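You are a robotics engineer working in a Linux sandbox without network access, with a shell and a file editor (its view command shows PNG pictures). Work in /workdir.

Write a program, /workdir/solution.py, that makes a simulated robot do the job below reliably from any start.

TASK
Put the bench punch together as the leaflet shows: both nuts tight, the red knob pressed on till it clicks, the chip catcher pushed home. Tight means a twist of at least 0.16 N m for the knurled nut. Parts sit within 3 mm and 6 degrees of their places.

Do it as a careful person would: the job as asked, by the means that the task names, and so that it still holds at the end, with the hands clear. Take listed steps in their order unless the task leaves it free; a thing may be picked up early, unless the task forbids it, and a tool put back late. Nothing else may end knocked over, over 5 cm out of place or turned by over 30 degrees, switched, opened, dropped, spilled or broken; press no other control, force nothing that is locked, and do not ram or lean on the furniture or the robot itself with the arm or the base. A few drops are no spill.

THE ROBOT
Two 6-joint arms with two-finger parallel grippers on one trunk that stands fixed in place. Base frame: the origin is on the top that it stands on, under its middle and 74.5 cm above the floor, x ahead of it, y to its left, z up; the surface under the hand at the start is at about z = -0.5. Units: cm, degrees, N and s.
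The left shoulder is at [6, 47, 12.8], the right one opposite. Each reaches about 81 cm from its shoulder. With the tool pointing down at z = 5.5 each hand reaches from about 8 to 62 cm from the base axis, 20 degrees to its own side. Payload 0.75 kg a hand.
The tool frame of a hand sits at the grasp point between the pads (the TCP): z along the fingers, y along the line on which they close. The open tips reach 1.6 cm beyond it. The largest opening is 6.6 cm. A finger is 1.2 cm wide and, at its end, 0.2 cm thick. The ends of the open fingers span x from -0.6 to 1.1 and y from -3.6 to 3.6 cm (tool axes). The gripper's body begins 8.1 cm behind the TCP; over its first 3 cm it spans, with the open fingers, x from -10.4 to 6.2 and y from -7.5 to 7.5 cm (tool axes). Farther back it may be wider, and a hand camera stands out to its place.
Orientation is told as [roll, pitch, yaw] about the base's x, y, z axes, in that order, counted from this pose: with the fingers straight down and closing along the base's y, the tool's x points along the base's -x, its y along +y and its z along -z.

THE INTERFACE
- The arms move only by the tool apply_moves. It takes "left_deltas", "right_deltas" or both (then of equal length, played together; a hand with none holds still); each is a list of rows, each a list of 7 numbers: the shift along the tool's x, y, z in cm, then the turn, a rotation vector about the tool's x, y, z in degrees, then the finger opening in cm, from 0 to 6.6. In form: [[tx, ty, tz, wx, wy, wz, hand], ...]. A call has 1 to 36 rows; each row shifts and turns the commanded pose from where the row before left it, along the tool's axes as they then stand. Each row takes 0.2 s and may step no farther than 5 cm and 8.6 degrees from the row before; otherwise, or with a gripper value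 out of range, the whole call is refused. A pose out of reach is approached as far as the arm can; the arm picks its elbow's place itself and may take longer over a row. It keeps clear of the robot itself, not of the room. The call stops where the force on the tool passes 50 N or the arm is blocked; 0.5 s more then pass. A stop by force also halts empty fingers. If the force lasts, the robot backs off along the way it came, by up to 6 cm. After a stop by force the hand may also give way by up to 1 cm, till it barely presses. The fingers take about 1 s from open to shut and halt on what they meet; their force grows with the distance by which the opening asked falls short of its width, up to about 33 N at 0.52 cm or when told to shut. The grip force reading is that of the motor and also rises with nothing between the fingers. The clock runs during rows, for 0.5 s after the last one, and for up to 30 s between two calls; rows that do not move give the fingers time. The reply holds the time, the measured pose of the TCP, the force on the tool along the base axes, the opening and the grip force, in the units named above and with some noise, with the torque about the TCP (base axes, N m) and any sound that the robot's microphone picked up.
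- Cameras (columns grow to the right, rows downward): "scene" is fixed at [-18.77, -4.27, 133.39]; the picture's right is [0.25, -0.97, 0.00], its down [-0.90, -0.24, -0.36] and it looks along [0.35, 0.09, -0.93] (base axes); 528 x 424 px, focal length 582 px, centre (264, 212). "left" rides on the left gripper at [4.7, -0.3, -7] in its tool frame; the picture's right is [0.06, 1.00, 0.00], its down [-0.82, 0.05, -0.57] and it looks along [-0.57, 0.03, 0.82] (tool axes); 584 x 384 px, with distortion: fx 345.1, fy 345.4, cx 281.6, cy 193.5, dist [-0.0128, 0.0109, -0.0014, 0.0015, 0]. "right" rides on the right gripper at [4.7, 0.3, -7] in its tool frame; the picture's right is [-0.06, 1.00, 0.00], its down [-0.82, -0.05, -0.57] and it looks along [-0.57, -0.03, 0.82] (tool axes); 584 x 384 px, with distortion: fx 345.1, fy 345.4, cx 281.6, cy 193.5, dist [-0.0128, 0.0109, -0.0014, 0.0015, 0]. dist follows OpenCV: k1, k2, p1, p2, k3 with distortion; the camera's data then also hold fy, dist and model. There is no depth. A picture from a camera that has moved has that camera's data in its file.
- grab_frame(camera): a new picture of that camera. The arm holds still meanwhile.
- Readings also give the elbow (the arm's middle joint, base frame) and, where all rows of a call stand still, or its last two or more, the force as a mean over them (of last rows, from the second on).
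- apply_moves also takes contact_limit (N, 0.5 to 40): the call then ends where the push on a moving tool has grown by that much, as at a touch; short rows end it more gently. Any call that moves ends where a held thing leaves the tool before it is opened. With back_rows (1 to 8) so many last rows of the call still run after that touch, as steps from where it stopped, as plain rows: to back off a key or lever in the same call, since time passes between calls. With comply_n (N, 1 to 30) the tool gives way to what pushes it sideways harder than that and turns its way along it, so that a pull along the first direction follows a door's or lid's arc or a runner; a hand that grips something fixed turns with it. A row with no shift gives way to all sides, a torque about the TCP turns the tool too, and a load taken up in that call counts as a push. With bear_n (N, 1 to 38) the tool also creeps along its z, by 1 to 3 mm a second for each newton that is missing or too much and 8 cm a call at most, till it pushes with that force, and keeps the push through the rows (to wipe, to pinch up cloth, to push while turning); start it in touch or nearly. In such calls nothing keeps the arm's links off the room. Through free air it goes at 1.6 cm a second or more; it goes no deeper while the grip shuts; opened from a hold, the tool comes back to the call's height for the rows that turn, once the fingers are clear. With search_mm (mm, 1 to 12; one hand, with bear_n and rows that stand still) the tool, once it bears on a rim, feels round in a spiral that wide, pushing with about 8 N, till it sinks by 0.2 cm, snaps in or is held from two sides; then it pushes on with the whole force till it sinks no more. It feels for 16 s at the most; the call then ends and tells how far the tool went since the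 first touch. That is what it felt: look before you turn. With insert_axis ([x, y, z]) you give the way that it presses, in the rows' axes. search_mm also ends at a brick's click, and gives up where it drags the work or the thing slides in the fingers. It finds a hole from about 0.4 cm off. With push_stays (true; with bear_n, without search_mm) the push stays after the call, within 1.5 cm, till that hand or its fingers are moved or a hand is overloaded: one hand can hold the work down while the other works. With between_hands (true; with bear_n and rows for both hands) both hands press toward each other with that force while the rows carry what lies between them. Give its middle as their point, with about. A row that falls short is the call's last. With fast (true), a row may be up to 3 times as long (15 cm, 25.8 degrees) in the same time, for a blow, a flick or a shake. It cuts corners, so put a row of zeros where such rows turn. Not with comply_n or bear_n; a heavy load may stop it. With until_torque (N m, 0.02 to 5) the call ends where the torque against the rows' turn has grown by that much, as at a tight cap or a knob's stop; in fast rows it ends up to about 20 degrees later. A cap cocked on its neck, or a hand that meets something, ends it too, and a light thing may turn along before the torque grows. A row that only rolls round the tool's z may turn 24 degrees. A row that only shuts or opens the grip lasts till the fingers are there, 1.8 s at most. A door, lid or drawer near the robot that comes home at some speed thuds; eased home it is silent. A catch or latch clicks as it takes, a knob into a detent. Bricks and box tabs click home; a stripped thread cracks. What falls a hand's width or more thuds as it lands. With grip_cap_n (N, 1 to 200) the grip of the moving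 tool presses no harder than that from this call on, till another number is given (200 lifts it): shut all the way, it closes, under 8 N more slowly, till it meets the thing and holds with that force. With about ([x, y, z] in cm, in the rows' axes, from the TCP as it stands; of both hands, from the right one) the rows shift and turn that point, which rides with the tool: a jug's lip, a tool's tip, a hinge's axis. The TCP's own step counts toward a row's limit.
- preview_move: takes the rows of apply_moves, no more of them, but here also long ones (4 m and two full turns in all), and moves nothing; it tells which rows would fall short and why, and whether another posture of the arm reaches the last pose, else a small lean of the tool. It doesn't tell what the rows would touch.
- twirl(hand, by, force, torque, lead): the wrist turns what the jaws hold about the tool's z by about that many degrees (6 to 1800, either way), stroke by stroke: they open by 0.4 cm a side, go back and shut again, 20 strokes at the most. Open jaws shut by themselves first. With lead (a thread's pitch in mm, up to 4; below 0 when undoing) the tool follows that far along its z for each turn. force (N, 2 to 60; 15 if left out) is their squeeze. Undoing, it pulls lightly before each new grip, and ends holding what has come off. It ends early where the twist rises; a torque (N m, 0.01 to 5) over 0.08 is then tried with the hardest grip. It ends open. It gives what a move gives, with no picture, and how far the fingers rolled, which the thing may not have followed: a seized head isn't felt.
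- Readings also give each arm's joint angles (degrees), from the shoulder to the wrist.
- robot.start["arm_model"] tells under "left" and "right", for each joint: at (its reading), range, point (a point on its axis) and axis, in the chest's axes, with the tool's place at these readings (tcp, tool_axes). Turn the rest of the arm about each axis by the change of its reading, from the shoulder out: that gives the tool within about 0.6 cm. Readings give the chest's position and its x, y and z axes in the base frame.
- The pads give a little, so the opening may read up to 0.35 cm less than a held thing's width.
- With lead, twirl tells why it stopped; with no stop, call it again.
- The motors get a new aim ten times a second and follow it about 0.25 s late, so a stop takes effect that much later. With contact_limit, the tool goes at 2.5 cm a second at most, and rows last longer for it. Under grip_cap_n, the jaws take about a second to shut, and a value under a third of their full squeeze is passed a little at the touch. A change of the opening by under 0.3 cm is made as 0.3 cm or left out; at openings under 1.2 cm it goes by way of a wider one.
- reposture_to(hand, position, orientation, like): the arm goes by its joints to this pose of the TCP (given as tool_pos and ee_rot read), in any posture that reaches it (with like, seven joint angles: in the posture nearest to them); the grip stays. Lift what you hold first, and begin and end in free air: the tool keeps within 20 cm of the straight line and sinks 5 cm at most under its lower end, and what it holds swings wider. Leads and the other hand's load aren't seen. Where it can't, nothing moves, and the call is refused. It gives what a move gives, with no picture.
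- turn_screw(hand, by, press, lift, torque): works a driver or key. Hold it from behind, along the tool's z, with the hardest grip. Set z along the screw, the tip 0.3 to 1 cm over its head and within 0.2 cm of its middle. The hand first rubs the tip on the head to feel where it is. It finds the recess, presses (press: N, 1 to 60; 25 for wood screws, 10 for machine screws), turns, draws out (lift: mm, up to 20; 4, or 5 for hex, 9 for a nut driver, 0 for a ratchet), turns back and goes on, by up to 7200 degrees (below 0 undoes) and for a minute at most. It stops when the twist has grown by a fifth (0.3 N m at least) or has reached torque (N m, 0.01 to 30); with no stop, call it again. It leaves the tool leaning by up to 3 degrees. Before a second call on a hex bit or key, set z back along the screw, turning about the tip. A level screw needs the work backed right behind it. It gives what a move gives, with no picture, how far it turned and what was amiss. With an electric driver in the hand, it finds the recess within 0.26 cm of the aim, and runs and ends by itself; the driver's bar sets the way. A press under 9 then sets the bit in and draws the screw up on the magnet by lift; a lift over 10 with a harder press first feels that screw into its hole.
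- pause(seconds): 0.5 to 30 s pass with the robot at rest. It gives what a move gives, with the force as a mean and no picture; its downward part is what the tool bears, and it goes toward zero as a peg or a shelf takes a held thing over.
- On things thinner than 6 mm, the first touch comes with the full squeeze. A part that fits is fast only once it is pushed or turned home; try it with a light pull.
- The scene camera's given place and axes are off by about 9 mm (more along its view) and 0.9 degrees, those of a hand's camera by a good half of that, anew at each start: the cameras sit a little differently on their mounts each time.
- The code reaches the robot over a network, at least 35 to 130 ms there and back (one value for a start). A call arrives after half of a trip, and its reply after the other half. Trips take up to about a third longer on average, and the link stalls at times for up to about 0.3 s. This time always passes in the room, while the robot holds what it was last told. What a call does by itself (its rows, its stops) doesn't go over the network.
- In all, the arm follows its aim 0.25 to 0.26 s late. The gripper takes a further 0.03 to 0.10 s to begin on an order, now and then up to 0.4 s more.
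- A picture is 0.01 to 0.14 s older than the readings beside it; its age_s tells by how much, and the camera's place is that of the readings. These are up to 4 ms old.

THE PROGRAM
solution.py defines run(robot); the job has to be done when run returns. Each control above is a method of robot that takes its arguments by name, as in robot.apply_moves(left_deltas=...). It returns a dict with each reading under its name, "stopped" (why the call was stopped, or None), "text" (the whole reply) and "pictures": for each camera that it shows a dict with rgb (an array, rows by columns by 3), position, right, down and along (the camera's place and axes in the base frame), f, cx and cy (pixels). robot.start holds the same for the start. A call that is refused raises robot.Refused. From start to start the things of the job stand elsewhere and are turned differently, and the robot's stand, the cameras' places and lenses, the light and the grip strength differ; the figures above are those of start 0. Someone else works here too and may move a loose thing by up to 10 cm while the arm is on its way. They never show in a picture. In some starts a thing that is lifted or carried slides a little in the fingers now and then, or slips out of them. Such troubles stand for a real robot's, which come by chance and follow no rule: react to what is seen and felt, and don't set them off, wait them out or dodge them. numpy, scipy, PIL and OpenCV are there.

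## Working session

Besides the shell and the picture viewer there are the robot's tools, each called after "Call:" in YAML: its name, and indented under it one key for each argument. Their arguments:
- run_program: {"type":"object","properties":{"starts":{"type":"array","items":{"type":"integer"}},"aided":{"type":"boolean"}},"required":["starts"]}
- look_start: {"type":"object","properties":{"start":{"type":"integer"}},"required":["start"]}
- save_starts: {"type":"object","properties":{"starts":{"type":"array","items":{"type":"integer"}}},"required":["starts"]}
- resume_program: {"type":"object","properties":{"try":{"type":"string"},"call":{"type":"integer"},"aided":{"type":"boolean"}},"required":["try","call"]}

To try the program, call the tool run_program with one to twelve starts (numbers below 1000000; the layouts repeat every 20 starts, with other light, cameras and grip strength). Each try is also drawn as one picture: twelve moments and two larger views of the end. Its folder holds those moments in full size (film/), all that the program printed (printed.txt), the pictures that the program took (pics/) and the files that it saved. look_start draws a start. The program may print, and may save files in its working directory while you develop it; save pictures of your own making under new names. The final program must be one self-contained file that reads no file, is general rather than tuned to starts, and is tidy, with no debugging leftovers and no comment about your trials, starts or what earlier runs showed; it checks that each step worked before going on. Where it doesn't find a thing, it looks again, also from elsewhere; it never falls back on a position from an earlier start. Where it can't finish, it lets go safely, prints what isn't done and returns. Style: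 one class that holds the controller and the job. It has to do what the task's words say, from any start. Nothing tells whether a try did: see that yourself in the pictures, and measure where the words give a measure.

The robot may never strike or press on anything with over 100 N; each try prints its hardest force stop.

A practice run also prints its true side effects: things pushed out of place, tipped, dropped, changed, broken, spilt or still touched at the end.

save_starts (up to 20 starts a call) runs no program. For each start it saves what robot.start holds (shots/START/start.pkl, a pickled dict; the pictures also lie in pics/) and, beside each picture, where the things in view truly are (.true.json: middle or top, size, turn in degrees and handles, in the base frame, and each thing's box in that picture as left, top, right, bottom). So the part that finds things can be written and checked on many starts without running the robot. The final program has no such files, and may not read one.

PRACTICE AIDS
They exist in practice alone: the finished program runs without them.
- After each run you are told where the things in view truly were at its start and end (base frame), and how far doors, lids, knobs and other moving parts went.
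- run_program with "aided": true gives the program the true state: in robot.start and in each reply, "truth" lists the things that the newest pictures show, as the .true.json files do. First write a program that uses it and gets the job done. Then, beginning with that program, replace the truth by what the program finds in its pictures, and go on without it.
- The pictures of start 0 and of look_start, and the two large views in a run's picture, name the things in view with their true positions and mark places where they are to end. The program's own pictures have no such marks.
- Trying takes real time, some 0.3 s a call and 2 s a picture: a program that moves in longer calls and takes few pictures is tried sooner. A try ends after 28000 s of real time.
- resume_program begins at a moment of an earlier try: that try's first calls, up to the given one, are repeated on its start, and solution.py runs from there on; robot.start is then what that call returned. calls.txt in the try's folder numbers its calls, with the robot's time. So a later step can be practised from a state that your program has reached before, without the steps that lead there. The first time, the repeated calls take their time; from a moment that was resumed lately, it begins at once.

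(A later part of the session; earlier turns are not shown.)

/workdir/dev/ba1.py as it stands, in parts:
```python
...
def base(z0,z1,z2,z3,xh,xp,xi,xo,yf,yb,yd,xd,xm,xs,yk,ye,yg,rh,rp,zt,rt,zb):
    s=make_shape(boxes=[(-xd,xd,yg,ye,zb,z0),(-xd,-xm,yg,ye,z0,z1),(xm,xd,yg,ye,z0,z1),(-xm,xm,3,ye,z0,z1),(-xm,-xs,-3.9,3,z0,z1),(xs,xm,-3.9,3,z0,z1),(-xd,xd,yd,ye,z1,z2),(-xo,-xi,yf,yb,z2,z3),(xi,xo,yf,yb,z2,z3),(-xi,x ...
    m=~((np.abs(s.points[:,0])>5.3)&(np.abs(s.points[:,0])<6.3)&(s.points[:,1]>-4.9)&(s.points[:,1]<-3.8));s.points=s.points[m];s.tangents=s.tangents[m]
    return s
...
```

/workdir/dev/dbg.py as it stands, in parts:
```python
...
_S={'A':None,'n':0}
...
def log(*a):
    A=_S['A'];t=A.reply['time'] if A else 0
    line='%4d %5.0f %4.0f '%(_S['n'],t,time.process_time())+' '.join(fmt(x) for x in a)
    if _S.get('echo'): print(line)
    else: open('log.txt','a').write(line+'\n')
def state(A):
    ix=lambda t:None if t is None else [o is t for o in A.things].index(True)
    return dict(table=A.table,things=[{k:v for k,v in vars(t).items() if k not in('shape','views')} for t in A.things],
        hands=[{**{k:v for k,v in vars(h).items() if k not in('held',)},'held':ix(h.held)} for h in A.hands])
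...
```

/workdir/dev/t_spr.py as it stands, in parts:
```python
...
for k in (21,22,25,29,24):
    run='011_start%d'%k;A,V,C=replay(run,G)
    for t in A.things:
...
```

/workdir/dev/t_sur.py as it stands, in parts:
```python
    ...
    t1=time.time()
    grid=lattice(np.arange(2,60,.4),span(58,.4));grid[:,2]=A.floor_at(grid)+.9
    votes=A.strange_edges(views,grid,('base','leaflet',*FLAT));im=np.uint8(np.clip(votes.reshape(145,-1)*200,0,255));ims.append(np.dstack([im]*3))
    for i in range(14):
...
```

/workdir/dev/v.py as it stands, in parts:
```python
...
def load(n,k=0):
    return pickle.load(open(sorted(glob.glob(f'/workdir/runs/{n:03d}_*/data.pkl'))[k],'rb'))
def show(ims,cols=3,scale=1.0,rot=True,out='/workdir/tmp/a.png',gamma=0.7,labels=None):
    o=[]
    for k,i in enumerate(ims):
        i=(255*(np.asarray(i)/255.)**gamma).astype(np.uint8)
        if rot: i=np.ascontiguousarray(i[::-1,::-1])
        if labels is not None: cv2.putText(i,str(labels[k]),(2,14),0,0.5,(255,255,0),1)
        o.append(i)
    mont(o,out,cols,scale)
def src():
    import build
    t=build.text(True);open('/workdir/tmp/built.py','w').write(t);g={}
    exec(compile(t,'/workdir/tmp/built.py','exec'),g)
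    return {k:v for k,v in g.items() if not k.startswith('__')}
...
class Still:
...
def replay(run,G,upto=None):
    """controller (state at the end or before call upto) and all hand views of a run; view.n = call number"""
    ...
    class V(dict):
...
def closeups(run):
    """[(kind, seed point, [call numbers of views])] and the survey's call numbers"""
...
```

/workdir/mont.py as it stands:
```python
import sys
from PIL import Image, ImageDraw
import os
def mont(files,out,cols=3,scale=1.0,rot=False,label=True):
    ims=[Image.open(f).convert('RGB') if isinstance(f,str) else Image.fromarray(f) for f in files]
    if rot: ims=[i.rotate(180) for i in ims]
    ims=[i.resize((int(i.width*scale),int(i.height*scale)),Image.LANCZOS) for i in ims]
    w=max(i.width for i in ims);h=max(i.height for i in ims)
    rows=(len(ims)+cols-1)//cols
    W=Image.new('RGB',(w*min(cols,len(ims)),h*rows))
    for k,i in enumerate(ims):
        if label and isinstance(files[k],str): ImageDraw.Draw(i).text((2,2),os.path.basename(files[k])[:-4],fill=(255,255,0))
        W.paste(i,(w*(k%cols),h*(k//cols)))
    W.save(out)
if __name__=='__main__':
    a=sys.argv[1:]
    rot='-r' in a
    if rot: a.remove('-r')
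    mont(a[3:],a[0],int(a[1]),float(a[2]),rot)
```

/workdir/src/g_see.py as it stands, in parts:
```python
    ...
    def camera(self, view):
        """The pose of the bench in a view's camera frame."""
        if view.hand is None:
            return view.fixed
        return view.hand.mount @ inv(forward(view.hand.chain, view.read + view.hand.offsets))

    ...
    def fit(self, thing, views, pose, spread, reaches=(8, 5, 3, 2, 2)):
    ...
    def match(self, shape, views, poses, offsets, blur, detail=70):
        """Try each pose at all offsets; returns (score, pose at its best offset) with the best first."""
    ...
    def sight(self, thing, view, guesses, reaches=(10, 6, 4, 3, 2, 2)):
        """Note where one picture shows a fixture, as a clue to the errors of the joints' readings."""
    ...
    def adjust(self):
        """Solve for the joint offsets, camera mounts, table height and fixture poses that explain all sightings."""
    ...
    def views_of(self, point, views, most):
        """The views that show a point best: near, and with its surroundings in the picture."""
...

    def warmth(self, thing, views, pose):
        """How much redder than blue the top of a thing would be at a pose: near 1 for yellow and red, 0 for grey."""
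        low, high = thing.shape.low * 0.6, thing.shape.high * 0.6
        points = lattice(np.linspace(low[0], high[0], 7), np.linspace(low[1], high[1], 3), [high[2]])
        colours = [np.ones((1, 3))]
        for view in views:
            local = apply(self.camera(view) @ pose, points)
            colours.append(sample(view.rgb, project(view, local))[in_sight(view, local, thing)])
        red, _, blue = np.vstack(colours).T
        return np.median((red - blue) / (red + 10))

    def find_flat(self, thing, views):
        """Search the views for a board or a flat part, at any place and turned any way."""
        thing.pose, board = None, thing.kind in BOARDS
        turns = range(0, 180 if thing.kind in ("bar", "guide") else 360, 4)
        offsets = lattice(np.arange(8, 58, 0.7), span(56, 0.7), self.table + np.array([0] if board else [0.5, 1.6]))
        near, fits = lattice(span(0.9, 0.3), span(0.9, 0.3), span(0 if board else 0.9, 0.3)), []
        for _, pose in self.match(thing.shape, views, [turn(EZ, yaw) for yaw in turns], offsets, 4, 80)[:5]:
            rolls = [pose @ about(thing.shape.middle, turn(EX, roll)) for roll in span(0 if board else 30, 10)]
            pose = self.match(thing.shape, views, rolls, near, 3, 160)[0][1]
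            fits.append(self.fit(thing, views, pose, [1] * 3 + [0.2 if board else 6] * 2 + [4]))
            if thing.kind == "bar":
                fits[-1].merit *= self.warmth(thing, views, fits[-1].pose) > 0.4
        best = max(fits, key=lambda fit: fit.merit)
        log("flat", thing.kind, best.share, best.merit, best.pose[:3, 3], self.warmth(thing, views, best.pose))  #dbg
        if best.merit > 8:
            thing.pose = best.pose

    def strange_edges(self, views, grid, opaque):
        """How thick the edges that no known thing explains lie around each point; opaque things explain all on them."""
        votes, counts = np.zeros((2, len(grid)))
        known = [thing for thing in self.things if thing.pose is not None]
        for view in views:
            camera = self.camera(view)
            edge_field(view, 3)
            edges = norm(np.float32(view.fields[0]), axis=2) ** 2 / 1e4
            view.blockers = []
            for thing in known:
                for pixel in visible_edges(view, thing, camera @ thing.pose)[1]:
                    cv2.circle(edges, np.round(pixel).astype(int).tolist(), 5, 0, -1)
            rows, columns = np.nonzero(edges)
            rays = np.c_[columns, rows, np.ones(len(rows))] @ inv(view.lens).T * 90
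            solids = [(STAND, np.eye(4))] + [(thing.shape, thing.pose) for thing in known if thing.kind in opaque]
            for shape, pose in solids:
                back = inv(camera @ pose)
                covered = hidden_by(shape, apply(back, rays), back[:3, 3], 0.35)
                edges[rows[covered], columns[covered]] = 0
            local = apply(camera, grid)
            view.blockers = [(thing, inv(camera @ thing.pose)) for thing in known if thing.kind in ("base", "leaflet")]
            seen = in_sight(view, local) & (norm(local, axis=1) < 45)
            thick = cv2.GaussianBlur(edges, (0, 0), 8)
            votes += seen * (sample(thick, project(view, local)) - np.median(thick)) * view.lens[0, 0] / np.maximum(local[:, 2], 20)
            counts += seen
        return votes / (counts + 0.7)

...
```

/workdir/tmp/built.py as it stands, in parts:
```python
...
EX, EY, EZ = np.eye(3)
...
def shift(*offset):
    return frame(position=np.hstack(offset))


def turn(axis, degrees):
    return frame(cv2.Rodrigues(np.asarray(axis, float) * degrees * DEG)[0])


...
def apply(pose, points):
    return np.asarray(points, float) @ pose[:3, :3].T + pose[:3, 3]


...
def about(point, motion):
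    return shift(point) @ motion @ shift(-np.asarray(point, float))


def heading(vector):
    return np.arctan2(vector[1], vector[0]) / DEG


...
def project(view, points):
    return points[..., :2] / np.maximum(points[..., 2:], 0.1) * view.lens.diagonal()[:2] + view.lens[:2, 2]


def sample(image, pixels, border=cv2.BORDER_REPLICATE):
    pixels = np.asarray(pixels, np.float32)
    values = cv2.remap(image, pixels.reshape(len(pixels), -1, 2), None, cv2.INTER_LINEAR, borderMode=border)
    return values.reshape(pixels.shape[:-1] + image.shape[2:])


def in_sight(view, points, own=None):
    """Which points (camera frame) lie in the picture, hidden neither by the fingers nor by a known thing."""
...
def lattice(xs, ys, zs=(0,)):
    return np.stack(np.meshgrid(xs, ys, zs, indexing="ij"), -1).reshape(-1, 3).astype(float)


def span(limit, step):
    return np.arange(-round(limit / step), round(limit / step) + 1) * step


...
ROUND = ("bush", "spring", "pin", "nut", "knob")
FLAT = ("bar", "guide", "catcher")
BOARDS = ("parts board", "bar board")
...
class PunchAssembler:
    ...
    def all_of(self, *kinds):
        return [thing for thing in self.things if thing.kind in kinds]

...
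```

View /workdir/start0/pics/000_scene.png

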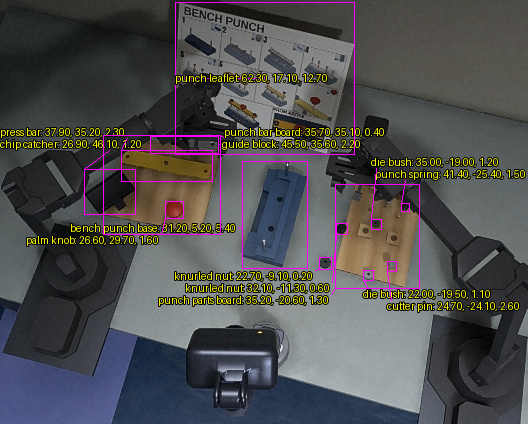

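```bash
cd /workdir && grep -n "opt\|plan" runs/010_start27/log.txt | tail -30; cat dev/fake.py; python3 - <<'E'
import json
for k in range(20):
    L=json.load(open(f'/workdir/shots/{k}/pics/000_scene.true.json'))['things']
    d={t['name']:t for t in L}
    print(k,' | '.join('%s %5.1f %5.1f y%4.0f'%(n.split()[-1],*d[n]['centre'][:2],d[n]['yaw']) for n in ('bench punch base','chip catcher','guide block','press bar','punch leaflet') if n in d))
E
```

```text
2: 329   459    1 opt 0 0 0.00 inf
3: 329   459    1 plan nut (inf,)
9:    log('plan',part.kind,best[:2]);_,_,g,t1,t2=best
14: 334   474    2 opt -45 0 1.27 1.31
15: 334   474    2 opt -30 0 0.57 0.61
16: 334   474    2 opt -15 0 0.14 0.18
17: 334   474    2 opt 0 0 0.00 0.00
18: 334   474    2 plan knob (np.float64(0.00049692159997089), 0)
52: 374   536    3 opt -45 90 inf 1.86
53: 374   536    3 opt -45 270 2.15 inf
54: 374   536    3 opt -30 90 inf 0.86
55: 374   536    3 opt -30 270 1.02 inf
56: 374   536    3 opt -15 90 inf inf
57: 374   536    3 opt -15 270 0.29 inf
58: 374   536    3 opt 0 90 inf inf
59: 374   536    3 opt 0 270 1.93 inf
60: 374   536    3 opt 15 90 inf inf
61: 374   536    3 opt 15 270 inf 0.16
62: 374   536    3 opt 30 90 inf inf
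63: 374   536    3 opt 30 270 inf 0.87
64: 374   536    3 opt 45 90 inf inf
65: 374   536    3 opt 45 270 inf 2.20
66: 374   536    3 plan catcher (inf,)
72:    log('plan',part.kind,best[:2]);_,_,g,t1,t2=best
"""kinematic stand-in robot for catching plain bugs; pictures are stale"""
from v import *
class Fake:
    Refused=ValueError
    def __init__(s,k,G):
        s.G=G;s.start=pickle.load(open(f'/workdir/shots/{k}/start.pkl','rb'));s.r=dict(s.start);s.P={h:pose(s.r,h) for h in('left','right')}
        s.M={h:np.linalg.inv(s.P[h])@camT(s.r['pictures'][h]) for h in s.P};s.t=0
    def apply_moves(s,**kw):
        for h in s.P:
            for row in kw.get(h+'_deltas',[]):
                assert np.linalg.norm(row[:3])<=5 and np.linalg.norm(row[3:6])<=8.6 and 0<=row[6]<=6.6,row
                s.P[h]=s.P[h]@s.G['from_twist'](row[:6]);s.r[h+'_width']=row[6];s.t+=.2
            c=s.G['make_chain'](s.start,h);q=s.G['inverse'](c,s.P[h])*c.signs
            s.r[h+'_tool_pos']=s.P[h][:3,3];s.r[h+'_ee_rot']=Rot.from_matrix(s.P[h][:3,:3]@R0).as_euler('xyz',degrees=True);s.r[h+'_joint angles']=np.insert(q,2,0)
        s.t+=.5;s.r.update(time=s.t,stopped=None,text='',pictures={});return dict(s.r)
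    def grab_frame(s,camera):
        p=dict(s.start['pictures'][camera]);C=s.P[camera]@s.M[camera]
        p.update(right=C[:3,0],down=C[:3,1],along=C[:3,2],position=C[:3,3],rgb=p['rgb']*0+100)
        return dict(pictures={camera:p},text='',stopped=None)
0 base  31.2   5.2 y 178 | catcher  26.9  46.1 y -37 | block  45.5  35.6 y -88 | bar  37.9  35.2 y -88 | leaflet  62.3  17.1 y -92
1 base  26.3   1.4 y -33 | catcher  22.2  42.1 y-142 | block  46.1  35.6 y -82 | bar  36.8  33.5 y -93 | leaflet  57.5  -0.3 y -92
2 base  28.4   2.4 y -77 | catcher  25.2  33.8 y  97 | block  43.2  41.3 y -89 | bar  32.6  34.7 y -83 | leaflet  60.3   1.2 y -91
3 base  30.8  -0.8 y -15 | catcher  26.0  31.4 y  39 | block  48.6  29.2 y-124 | bar  36.1  24.5 y -92 | leaflet  57.9  -4.5 y -91
4 base  26.2  -4.3 y 159 | catcher  19.9  27.2 y -78 | block  46.1  26.7 y-122 | bar  33.8  18.7 y -92 | leaflet  55.8  -9.2 y -92
5 base  23.1  -2.7 y-176 | catcher  20.6  33.3 y   6 | block  40.3  21.2 y -99 | bar  32.8  22.4 y -99 | leaflet  54.7  -7.2 y -94
6 base  33.1  -3.2 y -32 | catcher  24.8  35.5 y -84 | block  45.1  28.2 y  91 | bar  36.4  22.6 y -91 | leaflet  60.2 -12.0 y -91
7 base  29.4   2.9 y-177 | catcher  20.5  38.1 y-122 | block  41.4  30.7 y -89 | bar  33.8  30.6 y -89 | leaflet  58.9   9.8 y -85
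8 base  22.8  -3.9 y  36 | catcher  19.4  30.6 y-149 | block  39.8  30.2 y-107 | bar  30.3  23.1 y -97 | leaflet  49.5  -6.6 y -97
9 base  33.1  -1.0 y-180 | catcher  23.9  27.3 y  91 | block  42.0  26.5 y -87 | bar  34.4  26.2 y -87 | leaflet  59.2  -2.5 y -86
10 base  31.6  -4.4 y -15 | catcher  21.1  31.7 y -85 | block  48.1  31.4 y  64 | bar  36.2  24.7 y -88 | leaflet  61.1  -4.1 y -89
11 base  25.1   3.7 y-178 | catcher  15.3  30.4 y  13 | block  34.0  23.5 y -92 | bar  26.4  23.7 y -92 | leaflet  51.1  -5.1 y -89
12 base  28.9  -7.0 y-137 | catcher  27.7  23.5 y  -2 | block  43.7  23.1 y -96 | bar  36.9  21.5 y -95 | leaflet  58.1 -16.0 y -98
13 base  27.7  -5.5 y  92 | catcher  19.3  28.9 y 172 | block  37.9  35.2 y -94 | bar  30.9  24.4 y -81 | leaflet  59.7  -4.2 y -84
14 base  29.5  -5.0 y   8 | catcher  17.2  32.5 y -79 | block  38.6  16.2 y  80 | bar  31.3  22.2 y -90 | leaflet  53.8  -5.9 y -90
15 base  28.5   3.1 y 178 | catcher  23.9  34.1 y -25 | block  42.0  29.5 y -90 | bar  34.4  29.5 y -90 | leaflet  57.2   1.5 y -90
16 base  26.9  -5.8 y  15 | catcher  18.2  31.9 y -84 | block  39.0  22.4 y -91 | bar  31.4  22.5 y -91 | leaflet  54.9  -8.2 y -94
17 base  26.0  -9.0 y  -8 | catcher  24.9  33.6 y  -7 | block  45.7  25.4 y -94 | bar  38.1  25.9 y -94 | leaflet  58.8  -7.9 y -96
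18 base  28.0  -8.3 y -20 | catcher  26.6  34.3 y   6 | block  44.3  15.9 y  94 | bar  36.9  23.7 y -93 | leaflet  60.0  -8.4 y -93
19 base  31.7   3.6 y 154 | catcher  28.0  41.5 y 113 | block  47.9  41.0 y  72 | bar  38.4  33.5 y -95 | leaflet  60.6   0.7 y -93
```

```bash
cd /workdir && python3 - <<'E'
import pickle,json
s=pickle.load(open('shots/0/start.pkl','rb'))
print(s['arm_model']['right']['range'])
print(json.load(open('shots/0/pics/000_scene.true.json'))['things'][:3])
E
ls pics tmp | head -60
```

```text
[[-175.0, 175.0], [-104.0, 70.0], [0.0, 0.0], [2.0, 178.0], [-175.0, 175.0], [-105.0, 126.0], [-175.0, 175.0]]
[{'name': 'bench punch base', 'centre': [31.2, 5.2, 5.4], 'size': [23.6, 10.0, 11.9], 'yaw': 178.0, 'tilt': 0, 'foot_top_z': [-0.5, 11.4], 'box': [242, 161, 307, 268]}, {'name': 'chip catcher', 'centre': [26.9, 46.1, 1.2], 'size': [10.9, 8.9, 1.8], 'yaw': -37.0, 'tilt': 0, 'foot_top_z': [0.3, 2.1], 'box': [84, 169, 135, 214]}, {'name': 'guide block', 'centre': [45.5, 35.6, 2.2], 'size': [22.8, 3.6, 1.8], 'yaw': -88.0, 'tilt': 0, 'foot_top_z': [1.3, 3.1], 'box': [150, 136, 218, 153]}]
pics:

tmp:
a.png
b.png
basefit.pkl
built.py
f_start0
f_start13
f_start14
f_start16
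f_start17
f_start7
m0.png
m1.png
m2.png
m3.png
mounts.pkl
```

```bash
cd /workdir && python3 - <<'E'
import re
s=open('src/g_see.py').read()
old=s[s.index("    def find_flat"):s.index("    def strange_edges")]
new='''    def find_flat(self, thing, views):
        """Search the views for a board or a flat part, at any place and turned any way."""
        thing.pose, board = None, thing.kind in BOARDS
        turns = range(0, 180 if thing.kind in ("bar", "guide") else 360, 10 if thing.kind == "catcher" else 5)
        offsets = lattice(np.arange(8, 58, 1.1), span(56, 1.1), [self.table + (0 if board else 0.9)])
        near, fits = lattice(span(1.2, 0.3), span(1.2, 0.3), span(0 if board else 0.9, 0.3)), []
        for _, pose in self.match(thing.shape, views, [turn(EZ, yaw) for yaw in turns], offsets, 6, 50)[:5]:
            rolls = [pose @ about(thing.shape.middle, turn(EX, roll)) for roll in span(0 if board else 30, 15)]
            best_views = self.views_of(pose[:3, 3], views, 6)
            pose = self.match(thing.shape, best_views, rolls, near, 3, 100)[0][1]
            fits.append(self.fit(thing, best_views, pose, [1] * 3 + [0.2 if board else 6] * 2 + [4]))
            if thing.kind == "bar":
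                fits[-1].merit *= self.warmth(thing, views, fits[-1].pose) > 0.4
        best = max(fits, key=lambda fit: fit.merit)
        log("flat", thing.kind, best.share, np.array([f.merit for f in fits]), best.pose[:3, 3], self.warmth(thing, views, best.pose))  #dbg
        if best.merit > 8:
            thing.pose = best.pose

'''
s=s.replace(old,new);open('src/g_see.py','w').write(s)
s=open('dev/t_sur.py').read()
s=s.replace("lattice(np.arange(2,60,.4),span(58,.4))","lattice(np.arange(2,60,.5),span(58,.5))").replace("reshape(145,-1)","reshape(116,-1)")
open('dev/t_sur.py','w').write(s)
E
cd dev; export OPENBLAS_NUM_THREADS=1; (python3 t_sur.py 20 > /tmp/o1.txt 2>&1 & python3 t_sur.py 31 > /tmp/o2.txt 2>&1; wait); cat /tmp/o1.txt /tmp/o2.txt
```

```text
/workdir/tmp/built.py:795: RuntimeWarning: invalid value encountered in divide
  scores = sums / (counts + 0.5 * detail * np.sqrt(len(views)))
   0     0   10 flat parts board 0.73 [289.89 286.76 -1.51 -95.11 -94.00] [35.23 -20.82 -0.39] 0.42
   0     0   16 flat bar board 0.48 [-14.80 50.73 -41.35 51.42 -32.14] [36.04 34.80 -0.51] 0.43
sightings ['basl6', 'basl6', 'basl4', 'barl4', 'barl3', 'barr3', 'barr3', 'barr12', 'barr5'] 50
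   0     0   20 flat bar 0.00 [-0.00 -0.00 -0.00 0.00 -0.00] [29.90 3.79 -0.35] 0.00
     true [37.999 34.986  1.315]
   0     0   23 flat guide 0.83 [-0.00 -0.00 208.51 -0.00 208.63] [45.86 35.23 1.17] 0.01
     true [45.599 35.386  1.315]
   0     0   27 flat catcher 0.69 [81.42 66.65 -0.00 -9.99 -0.00] [27.28 45.91 0.28] -0.11
     true [26.999 45.886  0.315]
   2.45 [ 41.5 -26. ] spring   2 s0.76 m22.4 d0.4 | pin 8.0
   1.58 [44.  -9.5] spring   0 s0.75 m22.5 d0.1 | pin 17.0
   1.41 [ 25.  -24.5] pin      0 s0.89 m39.3 d0.3 | spring -1.7
   1.41 [38.5 35. ] pin    177 s0.46 m 3.3 d0.2 | spring -1.1
   1.40 [ 41. -21.] pin      0 s0.82 m28.5 d0.3 | spring -1.4
   1.32 [ 36.  -19.5] bush     4 s0.90 m29.7 d0.9 | knob 7.5
   1.27 [38.5 24. ] spring  76 s0.43 m 2.2 d0.9 | bush -7.2
   1.27 [ 23. -20.] bush     0 s0.91 m33.3 d1.0 | knob 5.2
   1.26 [28.  31.5] knob    40 s0.60 m15.5 d2.0 | bush 1.9
   1.20 [23.5 -8.5] nut      2 s0.92 m35.0 d1.1 | spring 0.9
   1.18 [40.5 36. ] bush    61 s0.36 m-2.5 d0.8 | spring -4.3
   1.14 [40.5 32. ] nut     89 s0.36 m-2.9 d1.2 | bush -4.1
   1.11 [40.5 34. ] bush    91 s0.29 m-5.7 d1.4 | spring -6.0
   1.11 [41.  24.5] nut     94 s0.37 m-2.7 d1.6 | spring -3.1
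20 time 25.773958206176758 18.830925226211548
/workdir/tmp/built.py:795: RuntimeWarning: invalid value encountered in divide
  scores = sums / (counts + 0.5 * detail * np.sqrt(len(views)))
   0     0   10 flat parts board 0.80 [326.27 -131.63 355.58 -127.72 -117.75] [25.82 -28.02 -0.96] 0.35
   0     0   16 flat bar board 0.50 [66.86 -156.60 7.08 31.39 -39.79] [24.58 23.70 -1.14] 0.37
sightings ['basl5', 'basl3', 'basl6', 'basl6', 'basl4', 'basl3', 'basr4', 'basr6', 'parl3', 'barl5', 'barl3', 'barl4', 'barl7', 'barl5', 'barl12', 'barl4', 'barr9', 'barr5'] 55
   0     0   21 flat bar 0.50 [0.00 0.00 -0.00 -0.00 -0.00] [34.45 23.40 0.85] -0.02
     true [26.867 23.605  0.808]
   0     0   24 flat guide 0.80 [236.76 238.58 -63.07 -0.00 -0.00] [34.35 23.46 0.76] -0.02
     true [34.467 23.405  0.808]
   0     0   27 flat catcher 0.75 [128.19 181.19 24.39 -13.93 11.01] [15.56 30.31 -0.21] -0.11
     true [15.767 30.305 -0.192]
   1.98 [ 10.  -33.5] spring  91 s0.73 m19.9 d0.4 | pin 19.8
   1.93 [ 26.5 -24.5] spring   1 s0.85 m29.2 d0.4 | bush 9.0
   1.27 [29.  34.5] spring  88 s0.46 m 3.7 d0.8 | pin 1.5
   1.26 [29.  30.5] bush    94 s0.40 m-0.2 d0.9 | pin -2.9
   1.24 [29. 25.] bush    94 s0.35 m-3.7 d1.2 | nut -3.9
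   1.23 [22.5 19.5] spring  95 s0.42 m 1.5 d1.0 | bush -3.2
   1.17 [ 28. -21.] nut      1 s0.89 m32.6 d1.3 | spring 5.6
   1.15 [29.  28.5] nut     86 s0.39 m-0.7 d0.8 | bush -3.4
   1.12 [29.  32.5] bush   117 s0.37 m-2.3 d1.2 | pin -4.3
   1.12 [27. 35.] bush    86 s0.51 m 8.0 d0.2 | spring 5.2
   1.09 [ 17.5 -21. ] bush     3 s0.89 m30.3 d1.1 | nut 5.0
   1.09 [29.  17.5] nut     84 s0.39 m-0.5 d1.1 | spring -3.5
   1.09 [ 34. -27.] pin      0 s0.82 m33.9 d0.3 | spring 7.3
   1.03 [29. 21.] nut     83 s0.44 m 2.9 d0.8 | bush 0.1
31 time 26.67466926574707 17.822505712509155
```

```bash
cd /workdir && python3 - <<'E'
import re
s=open('src/g_see.py').read()
old=s[s.index("    def warmth"):s.index("    def strange_edges")]
new='''    def warmth(self, points, views):
        """How much redder than blue the views show each point: near 1 for yellow and red, 0 for grey."""
        sums, counts = np.zeros((2, len(points)))
        for view in views:
            local, view.blockers = apply(self.camera(view), points), []
            red, _, blue = np.float32(sample(view.rgb, project(view, local))).T
            seen = in_sight(view, local)
            sums, counts = sums + seen * (red - blue) / (red + 10), counts + seen
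        return sums / np.maximum(counts, 1)

    def find_leaflet(self, scene):
        """Find the standing leaflet in the scene picture, which is first lined up with the base if that is known."""
        leaflet = self.all_of("leaflet")[0]
        if self.base.pose is not None:
            seen = self.match(self.base.shape, [scene], [self.base.pose], lattice(span(7, 0.2), span(7, 0.2)), 1.5, 300)[0][1]
            scene.fixed = scene.fixed @ seen @ inv(self.base.pose)
        poses = [turn(EZ, yaw - 90) @ turn(EX, 61) for yaw in span(24, 1.5)]
        offsets = lattice(np.arange(34, 62, 0.5), span(30, 0.5), [self.table + 0.2])
        fits = [self.fit(leaflet, [scene], pose, [0.4] * 3 + [0.7] * 3, (4, 3, 2, 2))
                for _, pose in self.match(leaflet.shape, [scene], poses, offsets, 1.5, 150)[:4]]
        best = max(fits, key=lambda fit: fit.merit)
        log("leaflet", best.share, best.merit, best.pose[:3, 3])  #dbg
        leaflet.pose = best.pose

    def find_flat(self, thing, views, overviews):
        """Search the overviews for a board or a flat part, anywhere and turned any way; the views then settle it."""
        thing.pose, board = None, thing.kind in BOARDS
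        turns = range(0, 180 if thing.kind in ("bar", "guide") else 360, 8 if thing.kind == "catcher" else 4)
        offsets = lattice(np.arange(8, 58, 0.7), span(56, 0.7), [self.table + (0 if board else 1.1)])
        if not board:
            offsets = offsets[(self.warmth(offsets + EZ, views) > 0.4) == (thing.kind == "bar")]
        blur = 1.5 if overviews[0].hand is None else 4
        near, fits = lattice(span(1.2, 0.3), span(1.2, 0.3), span(0 if board else 1.2, 0.3)), []
        for _, pose in self.match(thing.shape, overviews, [turn(EZ, yaw) for yaw in turns], offsets, blur, 80)[:6]:
            rolls = [pose @ about(thing.shape.middle, turn(EX, roll)) for roll in span(0 if board else 30, 15)]
            nearest = self.views_of(pose[:3, 3], views, 5)
            pose = self.match(thing.shape, nearest, rolls, near, 3, 100)[0][1]
            fits.append(self.fit(thing, nearest, pose, [1] * 3 + [0.2 if board else 6] * 2 + [4]))
        best = max(fits, key=lambda fit: fit.merit)
        log("flat", thing.kind, best.share, np.array([f.merit for f in fits]), best.pose[:3, 3])  #dbg
        if best.merit > 25 and best.share > 0.55:
            thing.pose = best.pose

'''
s=s.replace(old,new).replace("np.sqrt(len(views)))","np.sqrt(len(views)) + 1)");open('src/g_see.py','w').write(s)
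E
cat > dev/t_sur.py <<'E'
from v import *
import dbg,time
G=src();globals().update(G);ims=[]
for k in map(int,sys.argv[1:]):
    run='011_start%d'%k;A,V,C=replay(run,G);cl,sv,sc=closeups(run);views=[V[n] for n in sv];old={t.kind:t.pose for t in A.things}
    views=views[6:15]+views[21:];scene=V[sc];true=[(t.kind,t.pose[:2,3]) for t in A.things if t.kind in ROUND and t.pose is not None]
    A.things=[t for t in A.things if t.kind not in ROUND]
    for t in A.all_of(*FLAT,*BOARDS,'leaflet'): t.pose=None
    t0=time.time();A.find_leaflet(scene);print('    err',A.all_of('leaflet')[0].pose[:3,3]-old['leaflet'][:3,3])
    dbg._S['echo']=False
    for v in views: A.sight(A.base,v,[A.base.pose])
    A.adjust()
    dbg._S['echo']=True
    for kind in FLAT+BOARDS:
        t=A.all_of(kind)[0]
        for o in ([scene],views):
            if t.pose is None: A.find_flat(t,views,o)
        if t.pose is None or old[kind] is not None and norm((t.pose-old[kind])[:2,3])>1: print('<<<<< true',old[kind][:3,3])
    dbg._S['echo']=False
    for it in range(2):
        for t in A.all_of(*BOARDS):
            t.pose=shift(t.pose[:2,3],A.table)@turn(EZ,heading(t.pose[:3,0]))
            for v in views: A.sight(t,v,[t.pose],(10,6,4,3,2,2) if it==0 else (4,3,2))
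        A.adjust()
    for t in A.all_of(*FLAT):
        if t.pose is not None: t.pose=A.fit(t,A.views_of(t.pose[:3,3],views,5),t.pose,[.5]*3+[3]*3).pose
    print('sightings',[(s.thing.kind[:3]+s.view.hand.name[0]+'%.0f'%s.error) for s in A.sightings if s.error>5],len(A.sightings))
    t1=time.time()
    pickle.dump(dbg.state(A),open(f'/workdir/tmp/sur{k}.pkl','wb'))
    print(k,'time',t1-t0)
E
cd dev; export OPENBLAS_NUM_THREADS=1; (python3 t_sur.py 20 21 22 23 24 > /tmp/o1.txt 2>&1 & python3 t_sur.py 25 28 29 30 31 > /tmp/o2.txt 2>&1; wait); cat /tmp/o1.txt /tmp/o2.txt | cut -c1-150
```

```text
   0     0    1 leaflet 0.96 116.31 [54.32 17.83 0.12]
    err [1.567 0.607 0.407]
   0     0    2 flat bar 0.73 [94.95 99.46 -45.50 0.87 -43.88 -47.92] [38.44 34.97 1.53]
   0     0    3 flat guide 0.73 [-0.00 54.50 -0.00 52.76 -0.00 -0.00] [46.08 35.39 1.49]
   0     0    4 flat catcher 0.74 [96.69 111.24 114.08 -14.02 -0.00 -0.00] [27.33 45.94 0.36]
   0     0    5 flat parts board 0.79 [259.65 259.37 -28.43 260.76 -39.45 -70.38] [35.48 -20.93 -0.40]
   0     0    7 flat bar board 0.77 [37.73 16.35 92.90 4.96 -9.43 -10.07] [36.22 34.93 -0.34]
sightings ['basl5'] 24
20 time 6.7640955448150635
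   0     0    9 leaflet 0.93 114.76 [49.00 -1.52 -0.97]
    err [ 1.566 -1.238 -0.147]
   0     0   10 flat bar 0.77 [-22.71 -4.88 -75.56 -70.74 -57.33 123.54] [36.66 33.11 0.62]
   0     0   11 flat guide 0.00 [-0.00 -0.00 -82.98 -0.00 -0.00 -0.16] [26.66 4.06 -1.27]
   0     0   15 flat guide 0.00 [-28.60 -10.82 -0.00 -0.00 -0.00 -0.00] [26.66 4.06 -1.27]
<<<<< true [45.676 35.284 -1.024]
   0     0   15 flat catcher 0.00 [-0.00 -0.00 -0.00 -0.00 -0.00 -0.00] [21.07 3.37 -1.27]
   0     0   20 flat catcher 0.71 [101.10 101.27 66.50 16.00 0.19 -18.27] [22.25 41.91 -0.29]
   0     0   21 flat parts board 0.79 [289.32 287.25 236.81 9.77 -153.51 -53.75] [28.61 -23.21 -1.37]
   0     0   22 flat bar board 0.00 [-106.61 -112.39 -0.00 -129.34 -88.10 -0.00] [55.80 1.60 -1.29]
   0     0   33 flat bar board 0.67 [83.92 81.99 -40.64 -62.22 -61.99 -46.49] [32.18 29.20 -1.28]
sightings ['basl22', 'basl16', 'basl16', 'basr5', 'barl5', 'barl7'] 29
21 time 25.089014291763306
   0     0   34 leaflet 1.00 120.54 [50.74 0.97 -0.03]
    err [ 0.103 -0.485 -0.032]
   0     0   35 flat bar 0.92 [180.35 180.85 -47.27 -22.02 -0.00 -0.00] [32.75 34.85 1.41]
   0     0   36 flat guide 0.52 [-0.00 -0.00 23.46 -22.11 -25.07 -44.00] [43.00 41.57 0.86]
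   0     0   41 flat guide 0.00 [-0.00 -0.00 -69.18 -0.00 -56.87 -0.00] [31.04 3.08 -0.06]
<<<<< true [43.182 41.39  -0.203]
   0     0   42 flat catcher 0.70 [147.05 114.55 68.62 97.20 -0.00 -0.00] [24.98 33.85 0.56]
   0     0   43 flat parts board 0.79 [308.80 308.34 -6.99 1.92 -0.00 -41.19] [32.54 -22.33 -0.17]
   0     0   44 flat bar board 0.77 [115.70 62.26 -36.23 -45.35 -19.21 107.51] [33.92 31.63 -0.22]
sightings ['basr6', 'basr8', 'parr6'] 26
22 time 11.547430992126465
   0     0   46 leaflet 0.79 84.43 [49.81 -4.86 -1.09]
    err [ 1.866 -0.336 -0.389]
   0     0   47 flat bar 0.90 [128.52 -35.69 124.79 -0.00 -16.19 23.26] [35.39 24.34 0.70]
   0     0   48 flat guide 0.44 [-0.00 -0.00 -0.00 -0.00 12.71 -0.00] [49.32 -12.63 1.41]
   0     0   52 flat guide 0.84 [-0.00 -0.00 50.52 -0.00 -0.00 -0.00] [47.85 28.97 -0.62]
   0     0   53 flat catcher 0.75 [176.22 -0.00 -0.00 -0.00 88.42 127.39] [25.33 31.22 -0.25]
   0     0   54 flat parts board 0.84 [330.54 331.33 -6.81 -109.52 -9.46 -0.00] [31.83 -28.57 -1.17]
   0     0   56 flat bar board 0.79 [110.53 -7.90 77.09 -0.00 -1.98 -2.50] [33.26 24.38 -1.16]
sightings [] 27
23 time 10.633769512176514
   0     0   57 leaflet 0.68 42.18 [47.00 -6.36 -0.14]
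    err [ 1.14   2.097 -0.026]
   0     0   58 flat bar 0.50 [35.83 -36.02 14.39 -63.39 -38.18 -37.58] [34.01 20.42 2.07]
   0     0   60 flat bar 0.61 [69.44 76.08 -5.71 -37.45 -0.00 37.42] [33.95 19.32 2.02]
   0     0   60 flat guide 0.62 [-0.00 -0.00 0.29 -0.00 -0.00 2.68] [25.06 0.94 1.14]
   0     0   65 flat guide 0.46 [-0.00 -0.00 21.57 -12.55 -0.00 -0.00] [16.72 48.03 -1.38]
<<<<< true [45.802 27.11  -0.312]
   0     0   65 flat catcher 0.52 [-0.00 15.98 -7.96 -6.73 -0.00 2.84] [32.43 -2.06 1.46]
   0     0   70 flat catcher 0.57 [77.78 81.60 33.95 -8.78 -26.11 -19.60] [20.12 27.71 0.87]
   0     0   72 flat parts board 0.86 [2.55 -118.03 -128.02 -127.59 -0.00 344.20] [30.17 -32.16 -0.31]
   0     0   73 flat bar board 0.18 [-109.24 -77.84 -71.15 -48.52 -82.76 -55.20] [28.88 8.75 -0.73]
   0     0   83 flat bar board 0.47 [29.39 -100.38 15.71 -0.00 -63.96 -99.18] [31.56 19.22 -0.42]
<<<<< true [31.302 19.21  -0.312]
Traceback (most recent call last):
  File "/workdir/dev/t_sur.py", line 22, in <module>
    t.pose=shift(t.pose[:2,3],A.table)@turn(EZ,heading(t.pose[:3,0]))
                 ~~~~~~^^^^^^
TypeError: 'NoneType' object is not subscriptable
   0     0    2 leaflet 0.91 108.82 [45.75 -6.35 0.18]
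    err [0.264 0.198 0.307]
   0     0    3 flat bar 0.71 [92.78 91.27 -71.34 29.74 -101.68 -67.64] [33.14 22.53 1.86]
   0     0    4 flat guide 0.64 [82.82 88.49 -65.49 -69.81 24.94 -115.58] [40.69 21.36 1.74]
   0     0    4 flat catcher 0.00 [-0.00 -0.00 -0.00 -43.14 -0.00 -0.00] [16.66 -6.55 -0.22]
   0     0    9 flat catcher 0.59 [94.39 13.63 41.40 56.38 -0.00 -0.00] [20.68 33.50 0.48]
   0     0   10 flat parts board 0.00 [-192.30 -0.00 -0.00 -168.98 -0.00 -171.58] [46.70 -3.30 -0.23]
   0     0   21 flat parts board 0.83 [332.70 334.24 6.66 -24.81 18.60 -34.53] [27.51 -28.46 -0.23]
   0     0   22 flat bar board 0.00 [-122.84 -81.13 -145.93 -0.00 -49.87 -9.20] [50.90 -6.10 -0.23]
   0     0   32 flat bar board 0.56 [59.67 -17.53 -86.19 -54.88 -93.38 -80.77] [30.89 22.81 -0.18]
sightings ['basl5', 'basr9', 'barl7', 'barl6', 'barr12'] 31
25 time 32.474902629852295
   0     0   34 leaflet 0.95 120.72 [41.47 -6.24 -0.76]
    err [ 1.684 -0.939 -0.249]
   0     0   35 flat bar 0.77 [134.30 134.03 -68.62 54.70 -74.67 7.00] [30.29 23.16 1.33]
   0     0   36 flat guide 0.62 [-0.00 -0.00 -0.00 -14.34 -99.70 54.38] [41.59 -7.49 0.60]
<<<<< true [39.663 30.319 -0.712]
   0     0   37 flat catcher 0.00 [-120.38 -0.00 -0.00 -0.00 -88.57 -0.00] [43.72 8.19 -0.49]
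   0     0   41 flat catcher 0.68 [118.69 139.41 140.40 118.62 -5.98 -37.12] [19.40 30.64 0.22]
   0     0   43 flat parts board 0.82 [376.29 374.76 -11.08 81.31 83.14 77.38] [22.02 -27.94 -0.64]
   0     0   44 flat bar board 0.47 [-49.84 -54.14 1.47 -46.36 -51.98 -0.00] [52.60 1.06 -0.47]
   0     0   54 flat bar board 0.73 [154.07 94.80 154.61 -137.31 -43.22 -119.03] [28.11 23.42 -0.59]
sightings ['basl12', 'basr6'] 25
28 time 21.693446159362793
   0     0   56 leaflet 0.99 119.78 [49.75 -3.49 -0.79]
    err [0.382 0.101 0.093]
   0     0   57 flat bar 0.79 [119.52 120.42 120.12 -101.88 -87.35 -90.70] [34.49 25.60 0.94]
   0     0   58 flat guide 0.71 [88.86 4.86 -7.14 -0.00 -97.77 -107.10] [42.21 25.90 1.02]
   0     0   59 flat catcher 0.00 [-30.57 -24.95 -18.21 -51.16 -7.39 -0.00] [50.69 11.80 -1.10]
   0     0   64 flat catcher 0.53 [55.37 31.39 43.40 28.21 -29.65 -36.29] [23.87 26.86 -0.34]
<<<<< true [23.695 26.881 -0.286]
   0     0   65 flat parts board 0.00 [-52.01 -0.00 -207.95 -232.69 -200.99 -50.29] [56.50 -11.70 -1.11]
   0     0   76 flat parts board 0.70 [197.97 199.55 199.11 -9.20 -150.62 -138.77] [33.78 -26.93 -1.18]
   0     0   77 flat bar board 0.78 [50.66 -69.85 97.45 -88.61 -96.74 -52.28] [32.28 25.53 -0.91]
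sightings ['basr11', 'basr9'] 25
29 time 22.617671489715576
   0     0   79 leaflet 0.67 46.96 [54.50 -4.49 0.03]
    err [ 2.412 -0.284  0.213]
   0     0   80 flat bar 0.43 [-4.29 -65.55 -72.06 10.11 -67.65 -43.04] [35.39 -34.18 -0.04]
   0     0   81 flat bar 0.81 [129.42 148.09 10.90 -37.36 -44.50 21.12] [36.34 24.99 1.55]
   0     0   82 flat guide 0.00 [-0.00 -0.00 -0.00 -99.45 -119.10 -0.00] [33.52 -1.47 -0.17]
   0     0   87 flat guide 0.79 [-74.84 56.36 -0.00 -0.00 -0.00 -90.87] [48.13 31.67 0.33]
   0     0   87 flat catcher 0.00 [-39.83 -47.11 -0.00 -0.00 -39.63 -47.12] [54.68 -2.43 -0.18]
   0     0   92 flat catcher 0.71 [123.42 96.61 100.69 -17.34 5.63 -10.71] [21.35 31.88 0.68]
   0     0   94 flat parts board 0.86 [240.19 239.69 238.99 90.59 -36.85 94.24] [36.12 -27.65 -0.09]
   0     0   95 flat bar board 0.79 [97.00 44.43 -63.50 -72.07 -91.10 -74.63] [34.12 24.88 -0.29]
sightings [] 25
30 time 17.444715976715088
   0     0   97 leaflet 0.95 68.09 [42.16 -5.41 -1.22]
    err [ 0.239 -0.047 -0.428]
   0     0   98 flat bar 0.85 [158.23 157.04 10.81 -64.89 -0.00 -0.00] [26.86 23.55 1.05]
   0     0   99 flat guide 0.81 [171.15 41.10 -0.00 170.87 -0.00 -15.09] [34.44 23.33 0.93]
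   0     0   99 flat catcher 0.73 [135.92 159.01 -27.42 107.65 -0.00 -0.00] [15.60 30.19 -0.00]
   0     0  101 flat parts board 0.56 [110.73 118.18 -0.00 -89.93 -0.00 -42.89] [25.72 -28.19 -0.73]
   0     0  102 flat bar board 0.52 [-14.15 -5.94 63.24 -11.82 -13.71 -22.49] [24.63 23.58 -0.78]
   0     0  113 flat bar board 0.52 [-25.40 -17.94 -68.42 -65.10 64.85 -61.61] [24.63 23.58 -0.77]
<<<<< true [24.667 23.705 -0.992]
Traceback (most recent call last):
  File "/workdir/dev/t_sur.py", line 22, in <module>
    t.pose=shift(t.pose[:2,3],A.table)@turn(EZ,heading(t.pose[:3,0]))
                 ~~~~~~^^^^^^
TypeError: 'NoneType' object is not subscriptable
```

```bash
cd /workdir/dev; cat > /tmp/t.py <<'E'
from v import *
G=src();globals().update(G);ims=[]
for k in (21,22,24):
    run='011_start%d'%k;A,V,C=replay(run,G);cl,sv,sc=closeups(run);views=[V[n] for n in sv]
    ims+=[cv2.resize(V[sc].rgb[::-1,::-1],(584,384)),views[9].rgb,views[14].rgb]
show(ims,3,.8)
E
PYTHONPATH=. python3 /tmp/t.py
```

```text
Traceback (most recent call last):
  File "/tmp/t.py", line 1, in <module>
    from v import *
  File "/workdir/dev/v.py", line 2, in <module>
    import numpy as np, cv2
ModuleNotFoundError: No module named 'cv2'
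```

View /workdir/tmp/a.png

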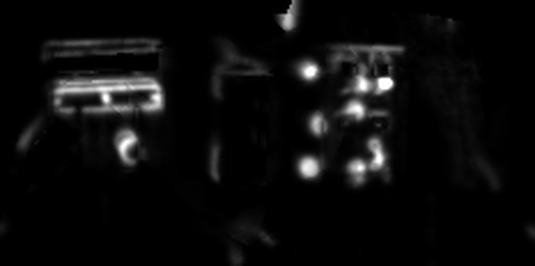

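```bash
cd /workdir/dev; cp /tmp/t.py t.py; python3 t.py
```

```text
(no output)
```

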